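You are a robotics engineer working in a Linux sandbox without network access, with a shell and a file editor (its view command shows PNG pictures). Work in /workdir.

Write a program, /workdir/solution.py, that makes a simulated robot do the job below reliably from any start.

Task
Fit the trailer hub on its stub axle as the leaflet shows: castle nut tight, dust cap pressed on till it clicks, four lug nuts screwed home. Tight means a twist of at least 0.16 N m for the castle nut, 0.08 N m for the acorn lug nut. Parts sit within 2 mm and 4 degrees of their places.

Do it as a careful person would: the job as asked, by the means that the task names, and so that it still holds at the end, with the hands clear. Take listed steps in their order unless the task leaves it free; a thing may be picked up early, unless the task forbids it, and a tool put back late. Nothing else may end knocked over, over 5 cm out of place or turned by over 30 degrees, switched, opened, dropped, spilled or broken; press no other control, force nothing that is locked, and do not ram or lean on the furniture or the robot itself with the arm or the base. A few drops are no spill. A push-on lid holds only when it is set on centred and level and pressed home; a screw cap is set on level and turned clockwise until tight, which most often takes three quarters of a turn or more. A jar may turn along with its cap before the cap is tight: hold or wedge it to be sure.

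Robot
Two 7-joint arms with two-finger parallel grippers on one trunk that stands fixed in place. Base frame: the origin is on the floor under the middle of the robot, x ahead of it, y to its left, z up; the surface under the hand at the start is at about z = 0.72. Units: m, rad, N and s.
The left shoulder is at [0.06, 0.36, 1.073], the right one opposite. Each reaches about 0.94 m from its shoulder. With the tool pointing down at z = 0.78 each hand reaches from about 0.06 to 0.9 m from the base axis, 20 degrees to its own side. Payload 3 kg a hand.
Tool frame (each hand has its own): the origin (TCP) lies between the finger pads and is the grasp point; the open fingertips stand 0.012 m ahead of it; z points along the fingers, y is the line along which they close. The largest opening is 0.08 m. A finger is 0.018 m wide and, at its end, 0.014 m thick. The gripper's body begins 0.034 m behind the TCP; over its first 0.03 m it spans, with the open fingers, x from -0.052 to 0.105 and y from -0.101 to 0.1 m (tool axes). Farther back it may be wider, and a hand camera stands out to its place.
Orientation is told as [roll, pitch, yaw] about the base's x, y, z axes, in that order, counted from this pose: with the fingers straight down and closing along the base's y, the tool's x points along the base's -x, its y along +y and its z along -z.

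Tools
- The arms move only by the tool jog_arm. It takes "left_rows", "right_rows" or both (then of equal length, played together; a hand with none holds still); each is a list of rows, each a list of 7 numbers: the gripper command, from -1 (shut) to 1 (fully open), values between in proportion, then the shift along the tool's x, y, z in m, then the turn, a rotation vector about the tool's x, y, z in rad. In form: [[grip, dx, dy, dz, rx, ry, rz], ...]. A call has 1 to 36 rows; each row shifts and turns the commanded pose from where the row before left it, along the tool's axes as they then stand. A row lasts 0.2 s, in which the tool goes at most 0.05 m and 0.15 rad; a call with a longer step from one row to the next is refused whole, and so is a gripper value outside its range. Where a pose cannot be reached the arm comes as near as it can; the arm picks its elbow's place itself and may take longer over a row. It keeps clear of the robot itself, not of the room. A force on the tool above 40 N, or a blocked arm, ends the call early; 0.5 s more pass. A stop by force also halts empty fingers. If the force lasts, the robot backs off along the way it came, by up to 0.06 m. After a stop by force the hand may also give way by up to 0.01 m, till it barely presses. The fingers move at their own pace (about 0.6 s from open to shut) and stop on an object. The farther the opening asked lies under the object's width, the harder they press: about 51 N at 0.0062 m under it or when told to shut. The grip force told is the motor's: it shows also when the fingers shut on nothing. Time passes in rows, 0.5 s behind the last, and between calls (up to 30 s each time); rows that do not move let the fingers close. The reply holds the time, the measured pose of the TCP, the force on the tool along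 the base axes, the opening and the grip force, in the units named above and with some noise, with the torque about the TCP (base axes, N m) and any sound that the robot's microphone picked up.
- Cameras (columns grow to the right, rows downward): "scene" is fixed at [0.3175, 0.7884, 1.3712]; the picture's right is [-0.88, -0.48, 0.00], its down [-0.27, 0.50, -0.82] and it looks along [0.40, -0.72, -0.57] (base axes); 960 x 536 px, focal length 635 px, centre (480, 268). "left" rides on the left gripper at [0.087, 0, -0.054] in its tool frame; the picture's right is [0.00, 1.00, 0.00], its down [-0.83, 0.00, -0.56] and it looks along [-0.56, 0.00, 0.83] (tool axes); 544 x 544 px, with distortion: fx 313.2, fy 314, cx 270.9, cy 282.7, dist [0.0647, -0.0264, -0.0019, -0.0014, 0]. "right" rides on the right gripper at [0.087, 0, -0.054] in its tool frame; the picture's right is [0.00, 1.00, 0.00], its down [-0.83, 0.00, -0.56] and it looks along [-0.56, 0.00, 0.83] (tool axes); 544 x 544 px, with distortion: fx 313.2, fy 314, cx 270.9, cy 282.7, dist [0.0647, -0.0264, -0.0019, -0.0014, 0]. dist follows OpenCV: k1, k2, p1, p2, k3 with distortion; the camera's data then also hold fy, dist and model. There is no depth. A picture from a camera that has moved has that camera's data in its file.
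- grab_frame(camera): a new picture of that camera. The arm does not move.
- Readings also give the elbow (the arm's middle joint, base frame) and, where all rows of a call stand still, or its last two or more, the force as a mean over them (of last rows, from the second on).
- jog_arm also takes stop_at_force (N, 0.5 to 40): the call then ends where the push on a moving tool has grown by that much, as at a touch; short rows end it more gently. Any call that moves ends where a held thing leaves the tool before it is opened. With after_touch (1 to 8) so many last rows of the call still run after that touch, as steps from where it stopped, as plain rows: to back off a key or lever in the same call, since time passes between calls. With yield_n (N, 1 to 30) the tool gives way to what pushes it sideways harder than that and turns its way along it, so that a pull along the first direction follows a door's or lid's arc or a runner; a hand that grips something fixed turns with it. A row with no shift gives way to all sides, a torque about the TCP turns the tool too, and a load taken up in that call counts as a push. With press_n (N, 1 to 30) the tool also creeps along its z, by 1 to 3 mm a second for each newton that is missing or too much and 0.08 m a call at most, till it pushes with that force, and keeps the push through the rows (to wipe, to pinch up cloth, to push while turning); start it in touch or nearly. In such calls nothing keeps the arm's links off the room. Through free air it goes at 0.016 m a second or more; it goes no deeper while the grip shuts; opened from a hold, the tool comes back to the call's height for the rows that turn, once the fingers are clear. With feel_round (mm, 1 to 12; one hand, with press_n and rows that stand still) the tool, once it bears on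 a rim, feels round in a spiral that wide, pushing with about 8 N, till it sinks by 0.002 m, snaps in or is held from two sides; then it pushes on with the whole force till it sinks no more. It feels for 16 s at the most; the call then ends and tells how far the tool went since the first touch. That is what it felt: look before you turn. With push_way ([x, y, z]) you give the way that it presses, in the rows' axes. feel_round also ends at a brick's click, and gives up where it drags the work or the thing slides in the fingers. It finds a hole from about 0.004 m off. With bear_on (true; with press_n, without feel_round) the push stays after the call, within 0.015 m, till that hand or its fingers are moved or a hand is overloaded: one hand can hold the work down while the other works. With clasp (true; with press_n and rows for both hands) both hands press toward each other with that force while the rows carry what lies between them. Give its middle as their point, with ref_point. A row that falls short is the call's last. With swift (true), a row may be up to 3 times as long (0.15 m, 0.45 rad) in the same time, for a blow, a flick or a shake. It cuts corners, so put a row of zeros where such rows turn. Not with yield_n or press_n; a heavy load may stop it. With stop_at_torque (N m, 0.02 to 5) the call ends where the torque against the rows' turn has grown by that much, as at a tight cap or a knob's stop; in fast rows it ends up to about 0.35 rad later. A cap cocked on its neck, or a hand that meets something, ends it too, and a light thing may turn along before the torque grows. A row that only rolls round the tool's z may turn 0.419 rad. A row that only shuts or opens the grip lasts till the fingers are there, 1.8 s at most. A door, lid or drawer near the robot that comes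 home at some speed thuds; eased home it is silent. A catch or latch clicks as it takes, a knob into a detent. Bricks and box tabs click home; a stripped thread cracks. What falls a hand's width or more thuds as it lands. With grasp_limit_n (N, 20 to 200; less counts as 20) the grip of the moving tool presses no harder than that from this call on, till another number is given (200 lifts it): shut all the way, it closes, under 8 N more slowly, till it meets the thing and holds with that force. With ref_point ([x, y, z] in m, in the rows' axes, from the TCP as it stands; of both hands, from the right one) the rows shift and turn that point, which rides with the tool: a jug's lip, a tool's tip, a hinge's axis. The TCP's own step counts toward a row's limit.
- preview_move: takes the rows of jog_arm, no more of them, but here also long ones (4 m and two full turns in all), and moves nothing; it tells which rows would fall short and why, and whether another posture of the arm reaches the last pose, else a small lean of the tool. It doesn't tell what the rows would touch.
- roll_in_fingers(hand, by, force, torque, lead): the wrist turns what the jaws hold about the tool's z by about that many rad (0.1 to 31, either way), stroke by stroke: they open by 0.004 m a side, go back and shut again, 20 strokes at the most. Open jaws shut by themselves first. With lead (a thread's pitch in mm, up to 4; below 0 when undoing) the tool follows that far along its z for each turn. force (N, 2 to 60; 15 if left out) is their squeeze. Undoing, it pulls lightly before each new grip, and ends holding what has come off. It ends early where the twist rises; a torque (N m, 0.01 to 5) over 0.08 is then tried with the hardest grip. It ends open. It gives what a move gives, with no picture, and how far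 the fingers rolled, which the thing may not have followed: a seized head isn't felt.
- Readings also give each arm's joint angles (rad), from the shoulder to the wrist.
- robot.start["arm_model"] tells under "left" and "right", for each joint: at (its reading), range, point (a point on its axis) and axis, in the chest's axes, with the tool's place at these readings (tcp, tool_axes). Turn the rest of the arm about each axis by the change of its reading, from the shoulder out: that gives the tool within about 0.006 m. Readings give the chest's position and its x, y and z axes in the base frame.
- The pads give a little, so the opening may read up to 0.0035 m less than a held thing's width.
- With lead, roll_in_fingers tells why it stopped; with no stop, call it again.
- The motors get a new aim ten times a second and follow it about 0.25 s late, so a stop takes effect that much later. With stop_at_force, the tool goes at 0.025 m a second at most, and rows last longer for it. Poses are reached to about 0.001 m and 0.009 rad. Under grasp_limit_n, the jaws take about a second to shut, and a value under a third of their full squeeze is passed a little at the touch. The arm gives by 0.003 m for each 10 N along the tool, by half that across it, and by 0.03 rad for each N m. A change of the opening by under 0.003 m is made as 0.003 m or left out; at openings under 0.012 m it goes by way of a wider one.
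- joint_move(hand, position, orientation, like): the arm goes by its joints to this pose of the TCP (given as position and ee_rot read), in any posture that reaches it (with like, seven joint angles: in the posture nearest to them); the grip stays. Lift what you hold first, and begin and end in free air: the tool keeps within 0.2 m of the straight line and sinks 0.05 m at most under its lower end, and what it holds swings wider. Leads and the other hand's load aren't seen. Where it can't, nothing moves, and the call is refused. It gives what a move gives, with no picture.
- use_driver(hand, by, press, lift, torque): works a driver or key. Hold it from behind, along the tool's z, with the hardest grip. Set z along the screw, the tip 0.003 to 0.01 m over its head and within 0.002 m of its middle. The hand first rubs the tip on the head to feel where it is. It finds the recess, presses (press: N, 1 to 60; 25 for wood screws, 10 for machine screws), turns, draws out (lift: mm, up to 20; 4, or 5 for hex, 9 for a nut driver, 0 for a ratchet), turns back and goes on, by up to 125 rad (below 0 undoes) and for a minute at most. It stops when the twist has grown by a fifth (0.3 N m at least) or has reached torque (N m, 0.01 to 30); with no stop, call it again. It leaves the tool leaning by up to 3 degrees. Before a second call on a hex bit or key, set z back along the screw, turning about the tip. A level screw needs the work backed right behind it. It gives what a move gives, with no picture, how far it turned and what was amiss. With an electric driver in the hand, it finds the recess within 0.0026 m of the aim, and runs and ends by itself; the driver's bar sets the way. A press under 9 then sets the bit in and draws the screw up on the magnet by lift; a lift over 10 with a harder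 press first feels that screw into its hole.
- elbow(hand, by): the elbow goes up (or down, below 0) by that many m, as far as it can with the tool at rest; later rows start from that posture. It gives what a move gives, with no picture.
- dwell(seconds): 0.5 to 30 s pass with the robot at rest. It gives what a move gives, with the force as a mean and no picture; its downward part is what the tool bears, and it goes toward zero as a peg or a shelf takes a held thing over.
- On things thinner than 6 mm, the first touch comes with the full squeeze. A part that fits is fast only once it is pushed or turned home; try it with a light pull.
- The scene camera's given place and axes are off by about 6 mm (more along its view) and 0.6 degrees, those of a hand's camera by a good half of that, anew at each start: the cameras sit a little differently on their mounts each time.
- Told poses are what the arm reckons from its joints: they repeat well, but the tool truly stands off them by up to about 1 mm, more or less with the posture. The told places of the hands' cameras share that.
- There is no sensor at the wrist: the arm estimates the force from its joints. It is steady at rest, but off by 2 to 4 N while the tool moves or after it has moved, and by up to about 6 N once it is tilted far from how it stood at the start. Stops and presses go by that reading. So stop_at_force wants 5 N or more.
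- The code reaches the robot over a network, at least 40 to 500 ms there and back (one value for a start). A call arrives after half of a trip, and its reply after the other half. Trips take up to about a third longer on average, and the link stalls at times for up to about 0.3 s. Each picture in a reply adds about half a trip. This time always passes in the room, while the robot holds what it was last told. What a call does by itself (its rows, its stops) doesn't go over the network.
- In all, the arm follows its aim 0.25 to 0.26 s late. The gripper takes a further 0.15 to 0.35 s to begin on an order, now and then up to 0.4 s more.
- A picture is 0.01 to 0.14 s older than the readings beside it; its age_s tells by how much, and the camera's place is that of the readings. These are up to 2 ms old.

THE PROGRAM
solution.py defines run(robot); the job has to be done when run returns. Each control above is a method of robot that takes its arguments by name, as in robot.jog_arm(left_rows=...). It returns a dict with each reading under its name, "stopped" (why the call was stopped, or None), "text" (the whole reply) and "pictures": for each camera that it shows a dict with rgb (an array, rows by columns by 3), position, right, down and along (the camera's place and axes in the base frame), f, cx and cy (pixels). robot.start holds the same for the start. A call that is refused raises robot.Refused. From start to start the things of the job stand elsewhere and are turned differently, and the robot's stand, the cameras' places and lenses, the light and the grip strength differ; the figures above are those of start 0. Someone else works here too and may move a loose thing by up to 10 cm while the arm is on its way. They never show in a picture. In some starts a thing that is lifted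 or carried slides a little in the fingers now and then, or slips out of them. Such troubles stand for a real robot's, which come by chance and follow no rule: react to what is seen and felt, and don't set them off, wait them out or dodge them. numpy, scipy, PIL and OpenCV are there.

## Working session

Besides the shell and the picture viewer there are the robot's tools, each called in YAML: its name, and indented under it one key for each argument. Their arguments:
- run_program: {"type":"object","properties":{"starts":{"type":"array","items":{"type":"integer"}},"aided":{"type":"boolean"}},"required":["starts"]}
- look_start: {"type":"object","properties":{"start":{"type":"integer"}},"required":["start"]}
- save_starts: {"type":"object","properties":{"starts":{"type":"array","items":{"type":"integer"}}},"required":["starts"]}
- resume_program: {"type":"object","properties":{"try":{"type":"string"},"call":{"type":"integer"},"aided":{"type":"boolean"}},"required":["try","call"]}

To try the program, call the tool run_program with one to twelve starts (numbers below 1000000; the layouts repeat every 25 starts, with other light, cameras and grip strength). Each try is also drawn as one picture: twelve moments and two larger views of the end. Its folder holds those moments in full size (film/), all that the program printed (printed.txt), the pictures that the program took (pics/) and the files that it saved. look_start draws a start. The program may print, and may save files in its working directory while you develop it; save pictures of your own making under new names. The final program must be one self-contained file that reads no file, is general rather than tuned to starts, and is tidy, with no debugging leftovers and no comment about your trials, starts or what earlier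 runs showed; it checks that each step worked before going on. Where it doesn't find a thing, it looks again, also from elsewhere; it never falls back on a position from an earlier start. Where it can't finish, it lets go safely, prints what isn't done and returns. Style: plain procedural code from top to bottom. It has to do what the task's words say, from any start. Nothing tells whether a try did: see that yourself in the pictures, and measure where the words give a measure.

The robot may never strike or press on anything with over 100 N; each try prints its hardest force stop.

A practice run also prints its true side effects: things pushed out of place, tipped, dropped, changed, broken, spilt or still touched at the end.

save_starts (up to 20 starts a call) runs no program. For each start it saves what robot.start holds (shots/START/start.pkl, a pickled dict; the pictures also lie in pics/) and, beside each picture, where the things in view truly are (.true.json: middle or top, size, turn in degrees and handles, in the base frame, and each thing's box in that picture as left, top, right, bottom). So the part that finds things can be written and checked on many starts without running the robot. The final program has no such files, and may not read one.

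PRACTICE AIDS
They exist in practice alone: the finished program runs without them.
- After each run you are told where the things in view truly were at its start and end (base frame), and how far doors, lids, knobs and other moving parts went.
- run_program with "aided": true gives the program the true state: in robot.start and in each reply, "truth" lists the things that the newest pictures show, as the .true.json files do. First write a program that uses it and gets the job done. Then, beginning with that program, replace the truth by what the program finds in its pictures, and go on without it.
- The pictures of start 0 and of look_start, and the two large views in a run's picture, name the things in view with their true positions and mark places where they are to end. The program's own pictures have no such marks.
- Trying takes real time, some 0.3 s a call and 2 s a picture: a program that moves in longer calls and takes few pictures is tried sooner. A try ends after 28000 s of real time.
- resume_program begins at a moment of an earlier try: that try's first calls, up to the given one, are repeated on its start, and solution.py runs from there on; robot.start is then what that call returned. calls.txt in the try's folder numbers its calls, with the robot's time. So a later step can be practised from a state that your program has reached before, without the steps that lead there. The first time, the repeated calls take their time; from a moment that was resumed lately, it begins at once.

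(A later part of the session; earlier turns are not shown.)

```bash
cd /workdir && cat src/i_grasp.py
```

```text
# ---------------------------------------------------------------- choosing a grasp

def is_upside_down(thing):
    return thing.pose[1][2, 2] < -0.7


def taking_frame(thing):
    """Axes of a thing of which z points to the side that the hand comes from; x runs along a lying lug nut."""
    along = thing.pose[1][:, 2]
    if thing.kind == "lug nut" and abs(along[2]) < 0.7:
        across = unit(np.cross(UP, along))
        return np.array([along, across, np.cross(along, across)]).T
    return thing.pose[1] @ UPSIDE_DOWN if is_upside_down(thing) else thing.pose[1]


def upright_pitch(along):
    """The tool's pitch at which a part stands upright, from the part's axis in the tool's frame."""
    return np.arctan2(-along[..., 0], -along[..., 2])


def fit_for_mounting(kind, along):
    middle = 38 * DEG if kind == "lug nut" else 0
    return (np.abs(upright_pitch(along) - middle) < 14 * DEG) & (np.abs(along[..., 1]) < np.sin(8 * DEG))


def way_out(axes):
    """The steepest direction in which open fingers leave what lies between them."""
    return unit(UP - axes[..., 2:, 1] * axes[..., 1])


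def grasp_choices(job, arm, thing, mounting):
    """Tool poses at a thing with what they cost, cheapest first; the room that they need isn't checked yet."""
    kind, part, frame = thing.kind, PARTS[thing.kind], taking_frame(thing)
    low = part.low if mounting or kind == "hub" else min(part.low, 4 * MM)
    pitches = [-52, -45, -37, -30, -20, -10, 0, 15, 25] + ([38, 50, 62] if frame[2, 2] < 0.7 else [])
    yaws, pitches, heights, aside, spare = (grid.ravel() for grid in np.meshgrid(
        np.arange(0, 360, 15) * DEG, np.array(pitches) * DEG, np.arange(low, part.high + 0.1 * MM, 1.5 * MM),
        np.array([0] if mounting else [0, -3, 3, -6, 6]) * MM, np.array([16, 9, 5]) * MM))
    askew = wrapped(yaws, part.step * DEG)
    axes = frame @ attitude(yaws, pitches)
    out = way_out(axes) if frame[2, 2] > 0.7 else frame[:, 2]
    offsets = heights[:, None] * out + aside[:, None] * np.cross(out, axes[..., 1])
    places, along = thing.pose[0] + offsets, thing.pose[1][:, 2] @ axes
    usable = (np.abs(askew) < 31 * DEG) & (axes[:, 2, 2] < -0.4)
    usable &= np.abs(np.sum(offsets * axes[..., 0], 1)) < part.aside + (20 * MM if kind == "hub" else 0) * (1 - frame[2, 2])
    if mounting:
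        usable &= (np.abs(askew) < DEG) & fit_for_mounting(kind, along)
    cost = np.full(len(places), np.inf)
    cost[usable] = strain(arm, places[usable], axes[usable])
    if mounting and kind != "lug nut":
        pitch = upright_pitch(along[usable])
        cost[usable] += np.abs(pitch) + 0.5 * strain(arm, np.tile(0.15 * UP, (len(pitch), 1)), attitude(0.0, pitch))
    cost += (50 * (heights - low) + 70 * np.abs(aside) + 35 * (16 * MM - spare) + 4 * askew ** 2
             + 0.4 * (1 + axes[:, 2, 2]) + np.abs(axes[:, 2, 1]) + np.maximum(0, pitches - 25 * DEG)
             + 0.05 * np.abs(lean_and_yaw(arm, places, axes)[1] - yaw_middle(arm, places))
             + CHANCE.uniform(0, 0.02 + 0.15 * min(job.setbacks, 4), len(cost)))
    order = np.argsort(cost)[:np.isfinite(cost).sum()]
    squared = frame @ attitude((yaws - askew)[order] * (kind != "seal"), pitches[order])
    return cost[order], places[order], axes[order], spare[order], np.swapaxes(squared, 1, 2) @ thing.pose[1]


def grasps(job, arm, thing, mounting, count=6):
    """The best ways to take a thing, either as it has to be mounted or just to carry it."""
    cost, places, axes, spare, gripped = grasp_choices(job, arm, thing, mounting)
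    solids = solids_of(job, thing)
    gaps = np.array([clearance(thing.pose[0][None] * [1, 1, 0], [solid]) for solid in solids])
    close, hull = solids[gaps < 80 * MM], placed(SHAPES[thing.kind].hull, *thing.pose)
    found = []
    for some in np.array_split(np.arange(len(cost)), len(cost) // 150 + 1):
        if not len(some) or len(found) >= count and cost[some[0]] > found[count - 1].cost:
            break
        local = (hull - places[some, None]) @ axes[some]
        opening = np.minimum(2 * np.abs(local[..., 1]).max(1) + spare[some], 76 * MM)
        fingers = placed(finger_points(opening), places[some], axes[some])
        shut = clearance(placed(finger_points(PARTS[thing.kind].width), places[some], axes[some]), FIXTURE[:4])
        room = np.minimum(*(clearance(fingers + rise * way_out(axes[some, None]), close) for rise in (3 * MM, 15 * MM)))
        free = ((np.minimum(shut, clearance(fingers, close)) > 0.3 * MM) & (room > 1.2 * MM)
                & (local[..., 2].min(1) > -31 * MM))
        for best, width, gap in zip(some[free], opening[free], room[free]):
            hand = clearance(placed(HAND_POINTS, places[best], axes[best]), solids[gaps < 0.25])
            if hand > 3 * MM:
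                tight = max(0, 1 - gap / (4 * MM)) + 0.5 * max(0, 1 - hand / (10 * MM))
                found.append(SimpleNamespace(cost=cost[best] + tight, pose=(places[best], axes[best]), opening=width,
                                             gripped=gripped[best]))
        found.sort(key=lambda grasp: grasp.cost)
    return found[:count]


# ---------------------------------------------------------------- picking up and setting down

HOVER = 40 * MM


def in_hand(arm, pose):
    """A pose in the tool's frame, midway between the fingers."""
    return (pose[0] - arm.place) @ arm.axes * [1, 0, 1], arm.axes.T @ pose[1]


def held_pose(arm):
    return arm.place + arm.axes @ arm.held.pose[0], arm.axes @ arm.held.pose[1]


def holding_at(held, place, yaw, pitch):
    """Tool poses that bring the middle of the held part to a place."""
    axes = attitude(yaw, pitch)
    return place - axes @ held.pose[0], axes


def see_held(arm):
    """Check in a picture that the part is in the hand, and note how it has slid or swung in the fingers.

    One picture tells distance badly, so a part that seems to have moved little is taken to have slid straight down.
    """
    held, view, (place, axes) = arm.held, snap(arm), held_pose(arm)
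    starts = [(place + arm.axes @ [x * MM, 0, z * MM], turn(arm.axes[:, 1] * swing * DEG) @ axes)
              for x, z, swing in ((0, 0, 0), (0, 1, 0), (0, 5, 0), (5, 0, 0), (-5, 0, 0), (0, 0, 20), (0, 0, -20))]
    shape = SQUEEZED_SEAL if held.kind == "seal" else SHAPES[held.kind]
    fits = [refine(shape, pose, [view], np.array([2, 0.3, 2]) * MM, np.array([1.5, 6, 2]) * DEG, frame=arm.axes)
            for pose in starts]
    best = max(fits, key=lambda fit: fit.score)
    if best.share < 0.8 * PARTS[held.kind].share:
        return False
    good = [fit.pose for fit in fits if fit.score > 0.88 * best.score]
    moved = np.median([pose[0] for pose in good], 0) - place
    swing = np.arcsin(np.median([np.cross(axes[:, 2], pose[1][:, 2]) @ arm.axes[:, 1] for pose in good]))
    depth, rise = np.linalg.lstsq(np.array([unit(place - view.place), UP]).T, moved, rcond=None)[0]
    if abs(depth) < 5 * MM:
        moved = rise * UP
    if np.linalg.norm(moved) > 1.5 * MM or abs(swing) > 4 * DEG:
        held.pose = in_hand(arm, (place + moved, turn(arm.axes[:, 1] * swing * (abs(swing) > 4 * DEG)) @ axes))
    return True


def still_holds(arm):
    """Whether the part is still in the hand. The soft seal can't be felt, so it has to be seen."""
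    if arm.held.kind == "seal":
        return see_held(arm)
    return 0.75 * PARTS[arm.held.kind].width < arm.width < PARTS[arm.held.kind].width + 10 * MM


def carry_through(arm, poses):
    """Follow the poses with a part in the hand. False when it is lost or the arm is held up."""
    for _ in range(3):
        if follow(arm, poses):
            return arm.held.kind == "seal" or still_holds(arm)
        if "left the tool" not in arm.stopped or not still_holds(arm):
            return False
        nearest = np.argmin([np.linalg.norm(place - arm.place) + 0.1 * np.linalg.norm(axes - arm.axes)
                             for place, axes in poses])
        poses = route(arm, arm.aim, poses[nearest]) + poses[nearest + 1:]
    return False


def let_go(arm, rise=HOVER):
    """Open the fingers a little and draw them away from the part."""
    width = max(arm.width, PARTS[arm.held.kind].width) if arm.held else arm.width
    arm.held = None
    set_fingers(arm, min(width + 9 * MM, FULL_OPENING))
    shift(arm, rise * way_out(arm.aim[1]), step=15 * MM)


def pick_up(job, arm, thing, options):
    """Take a thing by the first grasp that the arm can reach. True when it hangs in the hand."""
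    kind, part = thing.kind, PARTS[thing.kind]
    for grasp in options:
        (place, axes), arm.opening = grasp.pose, grasp.opening
        hover = (place + HOVER * way_out(axes), axes)
        if travel(job, arm, hover, route(arm, hover, grasp.pose, 10 * MM)):
            break
    else:
        return False
    fit = refine(SHAPES[kind], thing.pose, [snap(arm)], 0.7 * MM, 2 * DEG, (1, 1, 1, 0, 0, 0))
    if fit.share < 0.6 * part.share or np.linalg.norm(fit.pose[0] - thing.pose[0]) > 3 * MM:
        return False
    move(arm, place - (1.5 * MM * UP if kind == "washer" else 0), step=10 * MM, stop_at_force=7)
    if np.linalg.norm(arm.place - place) > 3 * MM:
        move(arm, hover[0], step=15 * MM)
        return False
    set_fingers(arm, 46 * MM if kind == "seal" else 0, grasp_limit_n=part.force)
    arm.held = SimpleNamespace(kind=kind, pose=(in_hand(arm, thing.pose)[0], grasp.gripped),
                               up=taking_frame(thing)[:, 2] @ thing.pose[1])
    if kind != "seal" and not still_holds(arm):
        let_go(arm)
        return False
    job.loose = [other for other in job.loose if other is not thing]
    if kind != "seal":
        return carry_through(arm, route(arm, arm.aim, hover, 8 * MM))
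    # Off its peg the seal gives way, and the fingers are kept where they then stand.
    move(arm, hover[0], step=21 * MM)
    arm.opening = np.clip(arm.width, 44 * MM, 46 * MM)
    return see_held(arm)


def turn_over(job, giver):
    """Pass a part that hangs upside down to the other hand, which takes it by its top. Gives the arm that has it."""
    taker, held, part = other_arm(job, giver), giver.held, PARTS[giver.held.kind]
    side = np.sign(taker.shoulder[1] - giver.shoulder[1])
    meeting = np.array([-0.14, -giver.origin[1], 0.24])
    axes = turn([side * np.pi / 2, 0, 0]) @ attitude(0.0, upright_pitch(-held.pose[1][:, 2]))
    way = free_way(job, giver, (meeting - axes @ held.pose[0], axes))
    if not (way and carry_through(giver, way) and see_held(giver)):
        return giver
    place, top = held_pose(giver)[0], held_pose(giver)[1][:, 2]
    axes = turn([-side * np.pi / 2, 0, 0]) @ attitude(-side * np.pi / 2)
    grip = (place + max(part.low, 6 * MM) * top, axes)
    ready = (grip[0] - 0.15 * axes[:, 2], axes)
    taker.opening = opening = min(part.width + 20 * MM, FULL_OPENING)
    if not travel(job, taker, ready, route(taker, ready, grip)):
        return giver
    move(taker, grip[0] - 35 * MM * axes[:, 2])
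    if move(taker, grip[0], step=10 * MM, stop_at_force=9):
        set_fingers(taker, 0, grasp_limit_n=part.force)
        taker.held = SimpleNamespace(kind=held.kind, pose=in_hand(taker, held_pose(giver)), up=UP)
    leaving, staying = (giver, taker) if taker.held and still_holds(taker) else (taker, giver)
    leaving.held = None
    set_fingers(leaving, opening)
    shift(leaving, -0.1 * leaving.aim[1][:, 2], step=20 * MM)
    park(job, leaving)
    return staying


def with_stack(job):
    """The bench as it will be once the hub stands on the axle."""
    return SimpleNamespace(**{**vars(job), "unknown": np.concatenate([job.unknown, FINISHED_HUB])})


def resting_pitch(arm):
    """The tool's pitch that brings the held part as near to level on the board as the hand allows."""
    held = arm.held
    for pitch in np.linspace(1, 0, 15) * upright_pitch(held.pose[1] @ held.up):
        height = -(placed(SHAPES[held.kind].hull, *held.pose) @ attitude(0.0, pitch)[2]).min()
        if height + (HAND_POINTS @ attitude(0.0, pitch)[2]).min() > 4 * MM:
            break
    return pitch, max(height - MM, MM - (finger_points(arm.width) @ attitude(0.0, pitch)[2]).min())


def set_down(job, arm):
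    """Put the held part on a free spot of the board where the left hand can take it as it has to be mounted."""
    held, shape, solids = arm.held, SHAPES[arm.held.kind], solids_of(job)
    pitch, height = resting_pitch(arm)
    x, y, yaws = (grid.ravel() for grid in np.meshgrid(np.arange(-155, 130, 20) * MM, np.arange(-330, 340, 20) * MM,
                                                       np.arange(0, 360, 20) * DEG))
    spots = np.stack([x, y, np.full(len(x), height + attitude(0.0, pitch)[2] @ held.pose[0])], -1)
    places, axes = holding_at(held, spots, yaws, pitch)
    room = clearance(spots[:, None] * [1, 1, 0], solids[2:]) - shape.radius
    cost = (strain(arm, places, axes) + 2 * np.linalg.norm(places - arm.place, axis=1)
            + 2 * np.maximum(0, 1 - room / (35 * MM))
            + 0.1 * np.abs(lean_and_yaw(arm, places, axes)[1] - lean_and_yaw(arm, *arm.aim)[1]))
    if held.kind == "lug nut":
        domes = axes @ held.pose[1][:, 2]
        again = attitude(np.arctan2(domes[:, 1], domes[:, 0]), -45 * DEG)
    else:
        again = attitude(yaw_middle(job.left, spots))
    cost += 2 * strain(job.left, spots, again)
    cost[(room < 10 * MM) | (x - 0.8 * shape.radius < -180 * MM) | (np.abs(y) + shape.radius > 360 * MM)] = np.inf
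    for best in np.argsort(cost)[:min(np.isfinite(cost).sum(), 150)]:
        goal, thing = (places[best], axes[best]), make_thing(held.kind, (spots[best], axes[best] @ held.pose[1]))
        if clearance(placed(HAND_POINTS, *goal), solids) < 2.5 * MM:
            continue
        if not grasps(with_stack(job), job.left, thing, taking_frame(thing)[2, 2] > 0.97 and not is_upside_down(thing), 1):
            continue
        hover = (goal[0] + 25 * MM * UP, goal[1])
        way = free_way(job, arm, hover, route(arm, hover, goal, 10 * MM))
        if way:
            if not carry_through(arm, way):
                return False
            move(arm, goal[0], step=2.5 * MM, stop_at_force=6)
            job.loose.append(thing)
            let_go(arm)
            return True
    return False


def empty_hand(job, arm):
    """Put down what the hand still holds. Gives the place round which the part has to be sought, if there is one."""
    if arm.held is None or still_holds(arm) and set_down(job, arm):
        return None
    if still_holds(arm):
        move(arm, arm.aim[0] * [1, 1, 0], step=2.5 * MM, stop_at_force=6)
    place = arm.place
    let_go(arm)
    return place


def recover(job, arm):
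    """After a step that went wrong: put the part down, or look for it where it fell."""
    job.setbacks += 1
    place = empty_hand(job, arm)
    if place is not None:
        job.empty = []
        search(job, place)


def best_plan(job, things, mounting):
    """The easiest way to take one of the things. Moving it first counts as dearer than taking it for mounting."""
    ways = [(job.left, False, 1.2), (job.right, False, 1.2)] + [(job.left, True, 0)] * mounting
    plans = [SimpleNamespace(cost=options[0].cost + penalty, thing=thing, arm=arm, mounting=direct, options=options)
             for thing in things for arm, direct, penalty in ways
             for options in [grasps(job, arm, thing, direct)] if options]
    none = SimpleNamespace(cost=np.inf, thing=things[0], arm=nearer_arm(job, things[0].pose[0]), options=[])
    return min(plans, key=lambda plan: plan.cost, default=none)


def carry_out(job, plan):
    """Go one step on with a plan: look at its thing, or take it. True when the thing is held for mounting."""
    arm, thing = plan.arm, plan.thing
    if thing.looked is not arm:
        if not inspect(job, arm, thing):
            search(job, thing.pose[0])
        return False
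    park(job, other_arm(job, arm))
    if pick_up(job, arm, thing, plan.options):
        if is_upside_down(thing):
            arm = turn_over(job, arm)
        if plan.mounting or set_down(job, arm):
            return plan.mounting
    thing.looked = None
    recover(job, arm)
    return False


def fetch(job, kind):
    """Get a part into the left hand, held as it has to be mounted. Parts that lie awkwardly are moved first."""
    searches = 0
    for _ in range(24):
        things = [thing for thing in job.loose if thing.kind == kind]
        if not things and searches == 4:
            break
        if not things:
            search(job)
            searches += 1
            job.setbacks += 1
        elif carry_out(job, best_plan(job, things, True)):
            return True
    return False


def clear_behind_axle(job):
    """Bring those parts to the front that would be hard to take once the hub stands in the way."""
    for _ in range(12):
        plans = [best_plan(job, [thing], False) for thing in job.loose
                 if thing.kind in ("castle nut", "dust cap", "lug nut")]
        plans = [plan for plan in plans if plan.options
                 and best_plan(with_stack(job), [plan.thing], True).cost > min(plan.cost + 0.6, 3)]
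        if not plans:
            return
        carry_out(job, min(plans, key=lambda plan: plan.cost))
```

```bash
cd /workdir && cat src/j_mount.py src/k_lugs.py src/l_run.py
```

```text
# ---------------------------------------------------------------- fitting the parts on the axle

AXLE_TOP = 126 * MM
CASTLE_YAW, CASTLE_GRIP, CASTLE_PITCH = 60 * DEG, 129.5 * MM, 1.5 * MM
TAPS = np.array([[0, 0, 0]] + [radius * heading(angle * DEG) for radius, first in ((1.1, 0), (2.2, 30))
                               for angle in range(first, 360, 60)]) * MM


def held_height(arm):
    return held_pose(arm)[0][2]


def bring_over(job, arm, place, yaw):
    """Carry the held part, upright, to a place, and allow for any slide in the fingers on the way."""
    for _ in range(3):
        goal = holding_at(arm.held, place, yaw, upright_pitch(arm.held.pose[1][:, 2]))
        near = np.linalg.norm(goal[0] - arm.aim[0]) < 20 * MM
        way = route(arm, arm.aim, goal, 10 * MM) if near else free_way(job, arm, goal, margin=8 * MM)
        before = arm.held.pose
        if not (way and carry_through(arm, way) and see_held(arm)):
            return False
        if not fit_for_mounting(arm.held.kind, arm.held.pose[1][:, 2]):
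            return False
        if arm.held.pose is before:
            break
    return True


def lower_onto(arm, rim, narrow, bottom, taps):
    """Lower the held part over a rim and through a narrow place; the heights are those of its middle.

    The hand steers onto its line while the part still has play. Where that lands on the rim, it tries beside.
    """
    (start, axes), top = arm.aim, held_height(arm)
    for offset in taps:
        line = start + offset - top * UP
        move(arm, line + top * UP, axes)
        for height in np.linspace(top, narrow + 1.5 * MM, 4)[1:]:
            true_up(arm, 0.6)
            if not move(arm, line + height * UP, axes, step=10 * MM, stop_at_force=6):
                break
        else:
            true_up(arm, 0.6)
            if move(arm, line + max(narrow - 8 * MM, bottom) * UP, axes, step=2 * MM, stop_at_force=6):
                move(arm, line + bottom * UP, axes, step=10 * MM, stop_at_force=6)
        if held_height(arm) < rim - 3 * MM:
            return True
        move(arm, np.append(arm.aim[0][:2], start[2]), axes, step=10 * MM)
        if not still_holds(arm):
            break
    return False


def lowest_height(job, arm):
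    """How low the held part's middle can be brought over the axle before the hand meets something."""
    heights = np.arange(PARTS[arm.held.kind].seat - 2 * MM, held_height(arm), 0.5 * MM)
    places = arm.aim[0] + (heights[:, None] - held_height(arm)) * UP
    body = np.concatenate([HAND_POINTS, finger_points(arm.width)])
    return heights[np.argmax(clearance(placed(body, places, arm.aim[1]), solids_of(job)) > 1.5 * MM)]


def put_on_axle(job, arm):
    """Lower the held part over the spindle as far as it or the hand goes, and let go of it."""
    kind = arm.held.kind
    clear = AXLE_TOP + SHAPES[kind].foot
    rim = PARTS[kind].seat + 10 * MM if kind == "dust cap" else clear
    narrow = rim - {"washer": 0, "castle nut": 0, "dust cap": 2}.get(kind, 14) * MM
    if not bring_over(job, arm, (clear + 12 * MM) * UP, CASTLE_YAW if kind == "castle nut" else 0.0):
        return False
    if not lower_onto(arm, rim, narrow, rim - 8 * MM if kind == "castle nut" else lowest_height(job, arm), TAPS):
        return False
    let_go(arm, 0.17 - arm.place[2])
    return True


def push_down(job, arm, kind, yaw):
    """Level a ring that hangs askew on the spindle, with a fingertip on either side, so that it slides down."""
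    arm.opening = 44 * MM if kind == "hub" else 28 * MM
    if not travel(job, arm, (0.16 * UP, attitude(yaw)), margin=4 * MM):
        return False
    bottom = max(PARTS[kind].seat + SHAPES[kind].foot + FINGERTIP, 98 * MM)
    move(arm, bottom * UP, attitude(yaw), step=2 * MM, stop_at_force=15)
    return move(arm, 0.16 * UP, step=15 * MM)


def tighten_castle_nut(job, arm):
    """Turn the castle nut clockwise, stroke by stroke, till the twist rises twice running."""
    arm.opening, yaw, stops = 42 * MM, CASTLE_YAW, 0
    if not travel(job, arm, (0.16 * UP, attitude(yaw))):
        return False
    move(arm, CASTLE_GRIP * UP, step=10 * MM, stop_at_force=7)
    for _ in range(18 if abs(arm.place[2] - CASTLE_GRIP) < 3 * MM else 0):
        set_fingers(arm, 0, grasp_limit_n=40)
        if not 27 * MM < arm.width < 36 * MM:
            break
        end = yaw - 60 * DEG if stops else CASTLE_YAW - 240 * DEG
        move(arm, (CASTLE_GRIP - CASTLE_PITCH * (yaw - end) / (2 * np.pi)) * UP, attitude(end), angle=0.12,
             stop_at_torque=0.45)
        reached = lean_and_yaw(arm, arm.place, arm.axes)[1]
        stops = 0 if "torque" not in arm.stopped else 1 if yaw - reached > 20 * DEG else stops + 1
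        if stops == 2:
            break
        yaw = CASTLE_YAW + wrapped(reached - CASTLE_YAW + 25 * DEG, 60 * DEG) - 25 * DEG
        set_fingers(arm, 42 * MM)
        move(arm, CASTLE_GRIP * UP, attitude(yaw), angle=0.4)
    let_go(arm)
    return stops == 2


def has_clicked(arm):
    return "snap" in arm.heard or "click" in arm.heard


def press_cap_home(job, arm):
    """Press the cap down with the shut fingertips till it clicks."""
    home = PARTS["dust cap"].seat + SHAPES["dust cap"].foot + FINGERTIP
    if not travel(job, arm, ((home + 25 * MM) * UP, attitude(0.0))):
        return False
    set_fingers(arm, 0, grasp_limit_n=20)
    for force in (25, 32, 38):
        move(arm, (home + 10 * MM) * UP, step=10 * MM)
        move(arm, (home - 15 * MM) * UP, step=2 * MM, stop_at_force=force)
        if has_clicked(arm) or arm.place[2] < home - 4 * MM:
            break
    move(arm, (home + HOVER) * UP, step=15 * MM)
    return has_clicked(arm)


def shows_brass(view, radius, height):
    """Whether the near side of a circle round the axle is yellow."""
    toward = np.arctan2(view.place[1], view.place[0])
    points = np.array([radius * heading(toward + angle * DEG) + height * UP for angle in range(-90, 91, 10)])
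    red, _, blue = np.median(sample(view, view.rgb, points[None])[0], 0)
    return blue < 0.75 * red


def is_seated(job, kind):
    """Look whether the part that was fitted last sits on the axle at its height."""
    seat, views = PARTS[kind].seat, []
    for _ in range(2):
        views += look_at(job, job.left, seat * UP, 0.14 + SHAPES[kind].radius, 2, views, job.fitted[-1])
        fit = fit_upright(kind, views, np.zeros(3), np.array([seat]))
        if (fit.share > PARTS[kind].share and abs(fit.pose[0][2] - seat) < 2 * MM
                and (kind != "washer" or any(shows_brass(view, 16 * MM, seat + 1.5 * MM) for view in views))):
            return True
    return False


def bring_home(job, kind):
    """Screw, press or nudge a part that is on the axle down to its seat. True once it is seen to be there."""
    if kind in ("castle nut", "dust cap"):
        finish = tighten_castle_nut if kind == "castle nut" else press_cap_home
        return any(finish(job, job.left) and is_seated(job, kind) for _ in range(3))
    return is_seated(job, kind) or any(push_down(job, job.left, kind, yaw * DEG) and is_seated(job, kind)
                                       for yaw in (-90, 0, -135))


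def look_on_spindle(job, kind):
    """Where a part is caught askew on the spindle, count it among the loose things, so that it is taken again."""
    heights = np.arange(max(PARTS[kind].seat + 5 * MM, 93 * MM), AXLE_TOP + SHAPES[kind].foot + 3 * MM, 3 * MM)
    views = look_at(job, job.left, heights.mean() * UP, 0.14 + SHAPES[kind].radius, 3)
    fit = fit_askew(kind, views, grid_round(np.zeros(3), 9 * MM, heights), (5, 15, 27, 40, 55))
    place, axes = fit.pose
    if fit.share > 0.2 and place[2] > heights[0] and (axes[2, 2] < np.cos(8 * DEG) or np.hypot(*place[:2]) > 2 * MM):
        job.loose.append(make_thing(kind, fit.pose))
        job.loose[-1].looked = job.left


def fit_on_axle(job, kind):
    """Fetch a part and fit it. One that was lost over the axle and lies nowhere near may have landed on it."""
    for _ in range(6):
        if not fetch(job, kind):
            return False
        job.left.heard = ""
        if not put_on_axle(job, job.left):
            recover(job, job.left)
        if lacking(job, kind):
            job.fitted.append(make_thing(kind, (PARTS[kind].seat * UP, UPRIGHT)))
            if bring_home(job, kind):
                return True
            job.fitted.pop()
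            look_on_spindle(job, kind)
    return False


# ---------------------------------------------------------------- the lug nuts

# Each nut is screwed on at the same angle round the axle, where the left hand has room; the hub is turned to it.
WORK_ANGLE = 135 * DEG
STUD_TOP = 81.5 * MM
LUG_PITCH = 1.27 * MM
LUG_TAPS = np.array([[0, 0, 0], [1.5, 0, 0], [-1.5, 0, 0], [3, 0, 0], [-3, 0, 0], [0, 2, 0], [0, -2, 0]]) * MM


def at_stud(angle, height, swing):
    """The tool's pose with a nut between its fingertips, leaning away from the hub and swung round the stud."""
    axes = attitude(angle - np.pi + swing, 30 * DEG)
    return STUD_CIRCLE * heading(angle) + height * UP - 5 * MM * axes[:, 2], axes


def swung(angle, height, start, end, step):
    return [at_stud(angle, height, swing) for swing in np.linspace(start, end, int(abs(end - start) / step) + 2)[1:]]


def reach_stud(job, arm, pose, opening):
    """Bring the open fingers round a stud or its nut, from above."""
    arm.opening = opening
    hover = (pose[0] - HOVER * pose[1][:, 2], pose[1])
    if not travel(job, arm, hover, route(arm, hover, pose), 4 * MM):
        return False
    move(arm, pose[0], step=10 * MM, stop_at_force=7)
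    if np.linalg.norm(arm.place - pose[0]) < 3 * MM:
        arm.aim = pose if not arm.stopped else arm.aim
        return True
    leave_stud(arm, opening)
    return False


def leave_stud(arm, opening=34 * MM):
    arm.held = None
    set_fingers(arm, opening)
    shift(arm, -HOVER * arm.aim[1][:, 2], step=10 * MM)


def look_at_stud(job):
    """The angle of the stud that is nearest to the work angle, and the height of a nut on it, if there is one."""
    hub = next(thing for thing in job.fitted if thing.kind == "hub")
    views = []
    for _ in range(3):
        views += look_at(job, job.left, STUD_CIRCLE * heading(WORK_ANGLE) + 70 * MM * UP, 0.16, 3, views, hub)
        fit = fit_upright("capped hub", views, np.zeros(3), np.array([PARTS["hub"].seat]))
        if fit.share > 0.17:
            break
    else:
        return None, None
    studs = placed(STUD_CIRCLE * np.array([heading(angle * DEG) for angle in range(45, 360, 90)]), *fit.pose)
    stud = studs[np.argmax(studs @ heading(WORK_ANGLE))]
    angle = np.arctan2(stud[1], stud[0]) % (2 * np.pi)
    hub.solids = make_thing("hub", (hub.pose[0], turn(UP * (angle - 45 * DEG)))).solids
    hub.solids[3::2, 4:] = 12 * MM, 100 * MM
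    nut = fit_upright("lug nut", views, stud, np.arange(76, 97, 2) * MM)
    return angle, nut.pose[0][2] if nut.share > 0.17 else None


def turn_hub(job, arm, angle, has_nut):
    """Take the stud that stands at an angle between the fingers and lead it round to the work angle."""
    height, width = 78 * MM, 26 * MM if has_nut else 15 * MM
    swing = np.clip(WORK_ANGLE - angle, -30 * DEG, 30 * DEG)
    if not reach_stud(job, arm, at_stud(angle, height, swing), width + 12 * MM):
        return
    set_fingers(arm, width)
    shares = np.linspace(0, 1, int(abs(WORK_ANGLE - angle) / (5 * DEG)) + 2)[1:]
    follow(arm, [at_stud(angle + share * (WORK_ANGLE - angle), height, swing * (1 - share)) for share in shares])
    set_fingers(arm, 0, grasp_limit_n=20)
    leave_stud(arm)


def set_nut_on_stud(job, arm, angle):
    """Lower the held nut onto the stud and give it a first turn."""
    stud, rim, yaw = STUD_CIRCLE * heading(angle), STUD_TOP + SHAPES["lug nut"].foot, angle - np.pi
    if not bring_over(job, arm, stud + (rim + 10 * MM) * UP, yaw):
        return False
    if not lower_onto(arm, rim - 2 * MM, rim, rim - 14 * MM, LUG_TAPS @ turn(UP * yaw).T):
        return False
    middle, pitch = arm.aim[0] + arm.aim[1] @ arm.held.pose[0], upright_pitch(arm.held.pose[1][:, 2])
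    follow(arm, [holding_at(arm.held, middle, yaw - swing * DEG, pitch) for swing in (7.5, 15, 22.5, 30)])
    leave_stud(arm)
    return True


def run_down_nut(arm, angle, height, count):
    """Give the nut quick strokes of a sixth of a turn each."""
    for first in range(0, count, 3):
        level = height - first * LUG_PITCH / 6
        turning, back = (swung(angle, level, way * 30 * DEG, -way * 30 * DEG, 16 * DEG) for way in (1, -1))
        poses = back[-1:] + turning + turning[-1:] + back
        openings = [18 * MM] * (len(turning) + 1) + [29 * MM] * (len(back) + 1)
        repeats = min(3, count - first)
        if not follow(arm, poses * repeats, openings * repeats, swift=True, grasp_limit_n=200):
            return False
    return True


def tighten_nut(arm, angle, height):
    """Turn the nut on, stroke by stroke, till the twist rises twice running."""
    swing, stops = 30 * DEG, 0
    for _ in range(22):
        set_fingers(arm, 0, grasp_limit_n=40)
        follow(arm, swung(angle, height, swing, min(-30 * DEG, swing - 20 * DEG), 5 * DEG), stop_at_torque=0.35)
        reached = wrapped(lean_and_yaw(arm, arm.place, arm.axes)[1] - angle + np.pi)
        stops = 0 if "torque" not in arm.stopped else 1 if swing - reached > 15 * DEG else stops + 1
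        if stops == 2:
            return True
        set_fingers(arm, 29 * MM)
        swing = reached + 60 * DEG if reached < -20 * DEG else reached
        follow(arm, swung(angle, height, reached, swing, 7 * DEG))
    return False


def screw_home(job, arm, angle, height):
    """Screw down the nut that stands at a height on the stud."""
    seat = PARTS["lug nut"].seat
    if not reach_stud(job, arm, at_stud(angle, height, 30 * DEG), 34 * MM):
        return False
    count = int((height - seat - 1.2 * MM) / LUG_PITCH * 6)
    tight = run_down_nut(arm, angle, height, count) and tighten_nut(arm, angle, seat + 2 * MM)
    leave_stud(arm)
    return tight


def fit_lug_nuts(job):
    """Screw a nut home on each stud in turn, and leave the hub turned as the leaflet shows it."""
    arm, in_work, tight = job.left, False, False
    for _ in range(40):
        angle, height = look_at_stud(job)
        if angle is None:
            return False
        home = height is not None and height < PARTS["lug nut"].seat + 2 * MM
        if in_work and tight and home:
            job.todo.remove("lug nut")
            in_work, job.setbacks = False, 0
        if job.todo and home and not in_work:
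            turn_hub(job, arm, angle + 90 * DEG, False)
        elif abs(angle - WORK_ANGLE) > (8 if job.todo else 2.5) * DEG:
            turn_hub(job, arm, angle, height is not None)
        elif not job.todo:
            return True
        elif height is not None:
            in_work, tight = True, screw_home(job, arm, angle, height)
        elif fetch(job, "lug nut"):
            in_work, tight = set_nut_on_stud(job, arm, angle), False
            if not in_work:
                recover(job, arm)
        else:
            return False
    return False


# ---------------------------------------------------------------- the job

def locate_axle(job, start):
    """Roughly where the axle stands. Where the first pictures don't show it, the hands look from other places."""
    pictures = [straightened(start["pictures"][name]) for name in ("left", "right")]
    for x, y in ((0.55, 0.2), (0.45, 0.35), (0.65, 0.3)):
        if find_plate(pictures) is not None:
            break
        for arm in (job.left, job.right):
            move(arm, [x, np.copysign(y, arm.shoulder[1]), 0.38], attitude(0.0))
            pictures.append(snap(arm).picture)
    return find_plate(pictures)


def get_to_know_the_bench(job, start):
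    """Find the axle, calibrate both hands' cameras on its plate and find the parts."""
    origin = locate_axle(job, start)
    if origin is None:
        return False
    set_origin(job.right, origin)
    views = []
    for arm in (job.right, job.left):
        set_origin(job.left, job.right.origin)
        taken = calibrate(job, arm)
        if not taken:
            return False
        views += taken
    search(job, views=views)
    for _ in range(8):
        doubtful = [thing for thing in job.loose if not thing.sure]
        if doubtful:
            inspect(job, nearer_arm(job, doubtful[0].pose[0]), doubtful[0])
        elif any(lacking(job, kind) for kind in PARTS):
            search(job)
    return True


def do_steps(job):
    if not job.fitted:
        clear_behind_axle(job)
    while job.todo[0] != "lug nut":
        job.setbacks = 0
        if not fit_on_axle(job, job.todo[0]):
            return False
        job.todo.pop(0)
    return fit_lug_nuts(job)


def make_job(robot):
    return SimpleNamespace(left=make_arm(robot, "left"), right=make_arm(robot, "right"), loose=[], fitted=[], empty=[],
                           unknown=ANY_PART, todo=list(PARTS) + ["lug nut"] * 3, setbacks=0)


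def run(robot):
    job, done = make_job(robot), False
    try:
        done = get_to_know_the_bench(job, robot.start) and do_steps(job)
    except robot.Refused as refusal:
        print("A move was refused:", refusal)
    for arm in (job.left, job.right):
        empty_hand(job, arm)
        park(job, arm)
    print("The hub is fitted." if done else "Not done: " + (", ".join(job.todo) or "turning the hub to its angle"))
```

```bash
cd /workdir && sleep 540; cat v/t26_0.txt v/t26_1.txt; cat dev.py; cat exp/main.py; cat lg.sh odd.py
```

```text
0 lL>-155,310 | s:7/14^146 i:7/14^146 h:15/15^203 o:7/15^155 w:7/13^146 cR>-135,-310 c:6/17^152 dR>-15,-150 d:7/9^161 l:5/20^123 l:6/23^123 lR>-155,-70 l:6/18^123 lR>-15,-250 l:10/24^146 26s
2 | s:6/11^146 i:7/14^146 h:12/12^203 o:7/17^155 w:8/38^148 c:8/35^153 dR>-135,-70 d:6/17^161 l:6/23^123 l:5/23^123 lR>-115,-310 l:7/25^141 lR>-155,90 l:6/23^123 20s
4 lL>5,-150 | s:6/11^146 i:7/14^146 h:13/13^203 o:7/15^155 w:7/13^146 cR>-35,-210 c:7/20^152 d:8/30^160 l:6/23^123 l:10/22^143 l:9/25^145 lL>-155,-290 l:5/21^123 23s
6 [2.7] lL>-135,50 | s:6/12^146 i:7/14^146 h:12/12^203 o:8/11^155 w:7/13^146 cR>-135,-310 c:6/22^152 d:8/38^161 l:6/23^123 lR>-35,-310 l:10/26^150 lL>-155,-70 l:5/19^123 lL>-155,-110 l:6/24^123 40s
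8 lL>-155,310 [2.0] cR>-155,-310 | s:6/11^146 i:7/13^146 h:13/13^203 o:7/15^155 w:8/14^146 c:6/21^153 d:6/9^161 l:5/22^123 l:6/25^123 lR>-35,-290 l:10/25^146 lR>-75,-330 l:9/25^145 28s
10 lR>-155,-10 | s:6/11^146 i:7/14^146 h:13/13^203 o:8/11^155 w:8/38^148 cR>-155,70 c:6/16^152 dR>-135,70 d:6/13^161 l:5/20^123 l:6/22^124 lL>-155,-70 l:5/19^123 lR>-155,-110 l:6/24^123 20s
12 | s:6/11^146 i:6/15^146 h:14/14^203 o:7/15^155 w:8/14^146 cR>-135,30 c:5/14^153 dR>-135,30 d:6/9^161 lR>-155,30 l:6/23^123 lL>-155,-70 l:5/19^123 lR>-15,-230 l:11/26^147 lR>-155,-310 l:6/23^123 19s
14 | s:6/11^146 i:6/13^146 h:12/12^203 o:7/17^155 wR>-155,50 w:6/15^146 cR>-135,50 c:5/14^152 dR>-135,50 d:6/14^161 lR>-135,-50 l:6/21^123 lL>-155,-70 l:6/21^123 lR>-135,-70 l:7/25^123 lR>-155,-10 l:5/20^123 19s
16 [2.8] lL>85,190 | s:6/11^146 i:7/14^146 h:14/14^203 o:8/16^155 w:8/14^146 cR>-155,-290 c:7/21^153 d:7/17^161 l:6/22^125 lL>-155,30 l:5/21^123 lR>-155,-110 l:5/19^123 lR>5,-170 l:11/24^144 44s
18 lR>-155,110 [2.4] lR>-135,-90 | s:6/11^146 i:7/14^146 h:12/12^203 o:7/15^155 wR>-155,-150 w:9/12^146 cR>-155,-150 c:7/26^152 d:9/29^160 l:6/21^123 l:5/23^123 lL>-155,-50 l:6/24^123 lL>-155,50 l:5/21^123 31s
20 [2.2] lR>-135,-90 | s:6/11^146 i:7/14^146 h:14/14^203 o:7/15^155 w:8/14^146 c:7/41^153 dR>-135,70 d:7/10^161 l:6/24^123 lR>-15,-230 l:11/26^147 lR>-95,-330 l:9/25^144 lR>-135,-90 l:6/24^123 26s
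22 | s:6/11^146 i:8/13^146 h:17/17^203 o:7/15^155 w:7/13^146 cR>-135,-90 c:7/22^152 d:8/17^161 lR>-155,-290 l:6/24^123 lR>-155,-290 l:6/23^123 lR>-15,-190 l:10/24^143 lR>-155,-310 l:6/23^123 15s
24 lL>-35,150 | s:6/11^146 i:7/13^146 h:14/14^203 o:7/15^155 w:8/14^146 cR>-135,30 c:5/14^153 d:10/30^161 l:6/23^124 l:7/24^123 lL>-155,-70 l:5/19^123 lL>-35,190 l:6/23^124 30s
1 | s:6/11^146 i:6/13^146 hL>25,190 h:12/12^203 o:7/17^155 wR>-135,-70 w:6/16^146 cR>-155,-70 c:8/26^152 dR>-135,-70 d:6/16^161 lL>-155,-110 l:6/21^123 lR>-155,10 l:6/24^123 lR>-155,-110 l:6/21^123 lR>-155,-110 l:6/24^123 17s
3 lR>-155,50 | s:6/12^146 i:6/16^146 h:10/10^203 o:7/15^155 wR>-155,-210 w:7/13^146 c:7/19^152 d:9/28^160 l:6/24^123 l:6/24^123 lR>-135,-310 l:8/26^143 lL>-155,-30 l:5/18^123 18s
5 [2.8] lL>25,-170 [2.9] cR>-35,-150 | s:6/12^146 i:7/14^146 h:10/10^203 o:7/15^155 w:8/14^146 c:6/34^152 d:6/15^161 l:12/24^147 lR>-95,-330 l:9/25^145 lL>-155,-290 l:6/24^123 lR>-55,-290 l:10/25^146 24s
7 | s:6/11^146 i:7/14^146 h:13/13^203 o:7/15^155 w:8/14^146 cR>-155,-110 c:6/20^153 dR>-135,-70 d:6/17^161 lL>-155,-110 l:5/19^123 lR>-135,-70 l:6/19^123 lR>-15,-210 l:10/24^145 lL>-135,90 l:5/22^123 19s
9 | s:6/11^146 i:6/14^146 h:15/15^203 o:7/17^155 wR>-155,-110 w:6/16^146 c:6/23^152 dR>-135,-70 d:6/16^161 lR>-135,-90 l:7/24^123 lR>-135,-90 l:6/21^123 lR>-135,-90 l:6/23^123 lR>-135,-70 l:7/25^123 15s
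11 | s:6/11^146 i:6/14^146 h:14/14^203 o:7/17^155 wR>-155,10 w:6/9^146 cR>-135,10 c:5/15^152 d:6/16^161 lR>-135,-50 l:6/20^123 lR>-155,-290 l:6/24^123 lR>-135,-90 l:6/21^123 lR>-155,-110 l:6/24^123 17s
13 | s:6/12^146 i:7/14^146 h:12/12^203 o:7/15^155 w:8/14^146 cR>-155,-290 c:7/21^152 dR>-135,-70 d:8/10^161 lR>-155,-10 l:6/23^123 lR>-155,-310 l:6/23^123 lR>-95,-310 l:8/25^143 NOFETCH lug nut 43s
15 | s:6/11^146 i:7/14^146 h:12/12^203 o:7/15^155 w:7/13^146 cR>-155,-110 c:6/20^153 d:6/9^161 l:6/24^123 l:6/23^125 lR>-155,-110 l:5/19^123 lR>-135,-310 l:8/25^144 13s
17 lL>25,-150 | s:6/12^146 i:7/14^146 h:12/12^203 o:7/15^155 w:7/13^146 cR>-135,-310 c:7/21^153 d:7/10^161 l:12/23^145 lR>-135,-90 l:6/24^123 lR>5,-250 l:11/25^150 lR>-95,-330 l:9/24^144 27s
19 | s:6/12^146 i:7/14^146 h:15/15^203 o:7/15^155 w:8/14^146 c:9/38^152 dR>-135,70 d:8/10^161 lL>-155,-70 l:5/19^123 lL>-155,-290 l:5/23^123 lR>5,-190 l:11/24^147 lR>-155,-310 l:5/22^123 21s
21 lL>-155,310 | s:6/17^146 i:7/14^146 h:12/12^203 o:7/17^155 w:8/14^146 cR>-155,-290 c:6/22^152 dR>-135,30 d:6/9^161 l:6/22^123 l:5/22^123 lR>-15,-210 l:11/25^147 lR>-155,-330 l:8/26^143 20s
23 | s:6/11^146 i:7/14^146 h:13/13^203 o:7/15^155 w:7/13^146 cR>-35,-150 c:6/15^153 d:8/24^160 lR>-155,-110 l:6/24^123 lL>-155,-110 l:5/18^123 lR>-155,-290 l:6/22^123 lR>-75,-310 l:9/26^145 20s
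# appended to experiments only
import time as _time, pickle as _pickle, os as _os
np.set_printoptions(precision=4,suppress=True,linewidth=220)
DEV=SimpleNamespace(calls=0,truth=[],clock=0,t0=_time.time(),log=None,pics=0)
class Spy:
    def __init__(s,robot):
        s.r=robot; s.start=robot.start; s.Refused=robot.Refused; DEV.log=open('log.txt','w',buffering=1); s.note(robot.start)
    def note(s,q):
        t=q.get('truth')
        if t: DEV.truth=t['things'] if isinstance(t,dict) else t
    def __getattr__(s,n):
        def f(**k):
            q=getattr(s.r,n)(**k); DEV.calls+=1; s.note(q)
            h='right' if 'right_rows' in k or k.get('hand')=='right' else 'left'
            if 'clock' in q and h+'_position' in q:
                DEV.clock=q['clock']; DEV.last=q
                ex=[l for l in q['text'].split('\n') if not l.startswith(('stops so far','left_','right_','clock','chest','left joints allow','right joints allow','stopped'))]
                DEV.log.write(f"{DEV.calls} {q['clock']} {n} {h[0]} n={len(k.get(h+'_rows',[]))} { {a:b for a,b in k.items() if 'rows' not in a and a!='hand'} or ''} p{q[h+'_position']} r{q[h+'_ee_rot']} F{q[h+'_force']} T{q[h+'_ft_torque']} w{q[h+'_width']} g{q[h+'_grip_force']} q{q[h+'_joint angles']} {q['stopped'] or ''} {ex or ''}\n")
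            else: DEV.log.write(f"{DEV.calls} {n} {k.get('camera','')} {q['text'][:300] if n=='preview_move' else ''}\n")
            return q
        return f
def dlog(*a): DEV.log.write('# '+' '.join(str(x) for x in a)+'\n')
def dprint(*a): print(DEV.calls,int(DEV.clock),*a); dlog(*a)
def true(name,near):
    L=[t for t in DEV.truth if name in t['name']]
    return min(L,key=lambda t:np.linalg.norm(np.array(t['centre'])-near)) if L else None
def tstr(name,near):
    t=true(name,near); return f"{name} {t['centre']} y{t['yaw']} t{t['tilt']}" if t else name+' -'
# ---- dev harness round the real program
import functools as _ft, traceback as _tb, copy as _copy
EV=SimpleNamespace(f=None,depth=0,job=None,n=0,At=None)
LIMIT=2000
def ev(*a):
    global LIMIT
    if _time.time()-DEV.t0>LIMIT: LIMIT=1e9; raise RuntimeError('time limit')
    line=f"{DEV.calls} {int(DEV.clock)}s "+'  '*EV.depth+' '.join(str(x) for x in a); EV.f.write(line+'\n'); dlog(line)
def mm(p): return '('+','.join('%.1f'%(x*1000) for x in p)+')'
def pstr(pose):
    z=pose[1][:,2]; return mm(pose[0])+' tilt%.0f dir%.0f'%(np.degrees(np.arccos(np.clip(z[2],-1,1))),np.degrees(np.arctan2(z[1],z[0])))
def tr(kind,place,arm=None):
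    if not DEV.truth or EV.At is None: return ''
    t=true({'inner bearing':'bearing','outer bearing':'bearing','hub':'alloy'}.get(kind,kind.split()[0]),place+EV.At)
    if t and arm: return f" TRUE in hand {mm((np.array(t['centre'])-EV.At-arm.place)@arm.axes)} t{t['tilt']:.0f}"
    return f" TRUE d{mm(np.array(t['centre'])-EV.At-place)} y{t['yaw']:.0f} t{t['tilt']:.0f}" if t else ' TRUE -'
def desc(x):
    if isinstance(x,SimpleNamespace):
        if hasattr(x,'todo'): return ''
        if hasattr(x,'robot'): return x.name[0].upper()
        if hasattr(x,'options'): return f"plan[{x.thing.kind} {mm(x.thing.pose[0])} {x.arm.name[0].upper()} m={getattr(x,'mounting',None)} c={x.cost:.2f}]"
        if hasattr(x,'share'): return f"fit[{pstr(x.pose)} sh{x.share:.2f} sc{x.score:.0f}]"
        if hasattr(x,'solids'): return f"{x.kind}{pstr(x.pose)}"+tr(x.kind,x.pose[0])
        if hasattr(x,'opening'): return f"grasp[{mm(x.pose[0])} pitch{np.degrees(np.arcsin(x.pose[1][2,0])):.0f} o{x.opening*1000:.0f} c{x.cost:.2f}]"
        return '.'
    if isinstance(x,np.ndarray): return mm(x) if x.shape==(3,) else '#'
    if isinstance(x,(list,tuple)): return '['+(desc(x[0]) if len(x)!=2 and len(x) else ' '.join(desc(y) for y in x))+(f' x{len(x)}' if len(x)>2 else '')+']'
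    if isinstance(x,(float,np.floating)): return '%.4f'%x
    return str(x)[:20]
def wrap(name,enter=True):
    f=globals()[name]
    @_ft.wraps(f)
    def g(*a,**k):
        args=' '.join(desc(x) for x in a)
        if enter: ev('>',name,args)
        EV.depth+=1; t=_time.process_time()
        try: r=f(*a,**k)
        finally: EV.depth-=1
        t=_time.process_time()-t
        ev('<',name,'' if enter else args,'=',desc(r),f'cpu{t:.0f}' if t>3 else ''); return r
    globals()[name]=g
for _n in 'search inspect pick_up set_down recover fetch carry_out clear_behind_axle put_on_axle tighten_castle_nut press_cap_home bring_home look_on_spindle turn_over fit_on_axle set_nut_on_stud screw_home turn_hub push_down'.split(): wrap(_n)
for _n in 'is_seated calibrate bring_over lower_onto lowest_height look_at_stud reach_stud run_down_nut tighten_nut'.split(): wrap(_n,False)
_refine=refine; LAST=[]
def refine(*a,**k):
    r=_refine(*a,**k); LAST.append(r); return r
_see_held=see_held
def see_held(arm):
    LAST.clear(); before=arm.held.pose; r=_see_held(arm); b=max(LAST,key=lambda f:f.score); p=in_hand(arm,b.pose)
    ev('see_held',arm.held.kind,r,'was',mm(before[0]),'up%.0f'%np.degrees(upright_pitch(before[1][:,2])),'fit',mm(p[0]),'up%.0f'%np.degrees(upright_pitch(p[1][:,2])),'sh',' '.join('%.2f'%f.share for f in LAST),'sc%.0f'%b.score,'w%.1f'%(arm.width*1000),tr(arm.held.kind,arm.place+arm.axes@arm.held.pose[0],arm) if arm.held else ''); return r
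INSP=[None]; _inspect=inspect
def inspect(job,arm,thing):
    INSP[0]=thing.pose; return _inspect(job,arm,thing)
_best_fit=best_fit
def best_fit(kind,views,poses,rounds=0):
    r=_best_fit(kind,views,poses,rounds)
    if rounds>1: ev('close',kind,desc(r),len(views),'views',tr(kind,r.pose[0]))
    return r
_fit_upright=fit_upright
def fit_upright(kind,views,place,heights):
    r=_fit_upright(kind,views,place,heights); ev('upright',kind,desc(r),'yaw%.0f'%np.degrees(np.arctan2(r.pose[1][1,0],r.pose[1][0,0])),len(views),'views',tr(kind,r.pose[0])); return r
_recognise=recognise
def recognise(job,views,tiles):
    n=len(job.loose); _recognise(job,views,tiles)
    for t in job.loose[n:]: ev('found',desc(t))
    ev('lacking',[k for k in PARTS if lacking(job,k)],len(views),'views')
_follow=follow
def follow(arm,poses,openings=None,**o):
    r=_follow(arm,poses,openings,**o)
    h=[l for l in arm.text.split('\n') if 'heard' in l]
    if not r or h: ev('stop',arm.name[0],mm(arm.place),'goal',mm(poses[-1][0]),'F',arm.force,'w%.1f'%(arm.width*1000),str(arm.stopped)[:60],h or '')
    return r
_true_up=true_up
def true_up(arm,share):
    EV.errs.append(mm(arm.place-arm.aim[0])); _true_up(arm,share)
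EV.errs=[]; _lower_onto=lower_onto
def lower_onto(arm,*a):
    EV.errs=[]; r=_lower_onto(arm,*a); ev('steer',*EV.errs[-4:],'end',mm(arm.place+arm.axes@arm.held.pose[0])); return r
_can_follow=can_follow
def can_follow(arm,poses):
    r=_can_follow(arm,poses)
    if not r: ev('cannot',arm.name[0],mm(poses[-1][0]))
    return r
_free_way=free_way
def free_way(job,arm,goal,*a,**k):
    w=_free_way(job,arm,goal,*a,**k)
    if arm.held and w: ev('way',' '.join('%.0f'%(p[0][2]*1000) for p in w))
    if not w: ev('noway',arm.name[0],mm(goal[0]))
    return w
_snap=snap
def snap(arm):
    v=_snap(arm); EV.n+=1; ev('snap',EV.n,arm.name[0],mm(arm.place)) if VERBOSE else None
    if EV.At is None and DEV.truth:
        t=true('stub',np.zeros(3))
        if t: EV.At=np.array([*t['centre'][:2],BOARD_HEIGHT])
    _pickle.dump(dict(jpg=cv2.imencode('.jpg',v.rgb,[1,95])[1],pic={k:x for k,x in v.picture.items() if k not in('rgb','filled')},mount=arm.mount,origin=arm.origin,tool=(arm.place,arm.axes,arm.width),truth=DEV.truth,call=DEV.calls,held=arm.held,At=EV.At),open('views/%04d.pkl'%DEV.calls,'wb'))
    return v
VERBOSE=False
_search=search; EV.searches=0; MAX_SEARCHES=3
def search(job,near=None,views=()):
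    EV.searches+=near is None
    if EV.searches>MAX_SEARCHES: raise RuntimeError('too many searches')
    return _search(job,near,views)
def checkpoint(job,tag):
    job.left.robot.dwell(seconds=0.5); r=job.left.robot; job.left.robot=job.right.robot=None
    _pickle.dump((job,EV.At),open('ck_%d.pkl'%DEV.calls,'wb')); job.left.robot=job.right.robot=r; ev('CHECKPOINT',tag)
_fit_on_axle=fit_on_axle
def fit_on_axle(job,kind):
    checkpoint(job,kind); r=_fit_on_axle(job,kind); print(kind.split()[0],int(DEV.clock),'ok' if r else 'FAILED',end='; '); return r
_fit_lug_nuts=fit_lug_nuts
def fit_lug_nuts(job):
    checkpoint(job,'lugs'); return _fit_lug_nuts(job)
_run=run; RESUME=None
def run(robot):
    robot=Spy(robot); EV.f=open('ev.txt','w',buffering=1); _os.makedirs('views',exist_ok=True)
    try:
        if RESUME:
            job,EV.At=_pickle.load(open(RESUME,'rb')); job.left.robot=job.right.robot=robot
            print('done' if do_steps(job) else 'NOT DONE',job.todo)
        else: _run(robot)
    except Exception: print(_tb.format_exc()[-300:]); ev(_tb.format_exc())
    print('calls',DEV.calls,'clock',DEV.clock,'real',int(_time.time()-DEV.t0))
#!/bin/bash
# lg.sh RUN FROM TO
grep -v '^#' runs/$1/log.txt | awk -v a=$2 -v b=$3 '$1>=a && $1<=b' | grep -v 'preview_move\|grab_frame' | sed 's/ q\[[^]]*\]//; s/jog_arm //; s/stopped in row \([0-9]*\) ([a-z]* hand): /ROW\1 /; s/; the commanded pose.*//; s/the force on the tool changed by as much as was asked/touch/; s/grasp_limit_n/lim/; s/stop_at_//; s/, /,/g' | cut -c1-${4:-220}
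import sys,glob,re
# notable events only
pat=re.compile(r'= False|= None|stop |cannot|> search|> recover|push_down|see_held .* False|Error|lacking \[.')
skip=re.compile(r'< carry_out|< search|< clear_behind|< recover|< turn_hub|< push_down|< look_at_stud|stop l.*w4[456]\.\d.*left the tool|heard: snap')
for run in sys.argv[1:]:
  for f in sorted(glob.glob(f'runs/{run}/ev.txt'),key=lambda f:int(re.search(r'start(\d+)',f)[1])):
    print('==',f[5:-7]); last=''
    for l in open(f):
        l=re.sub(r'\s+',' ',l.strip())
        if 'CHECKPOINT' in l: stage=l.split('CHECKPOINT')[1]; last=stage; continue
        if pat.search(l) and not skip.search(l) and not l.startswith('40 '):
            l=re.sub(r'stopped in row \d+ \(\w+ hand\): ','',l); l=re.sub(r'the force on the tool changed.*','touch',l); l=re.sub(r'the torque grew.*','torque',l)
            if last: print('  --'+last); last=''
            print('  ',l[:170])
```

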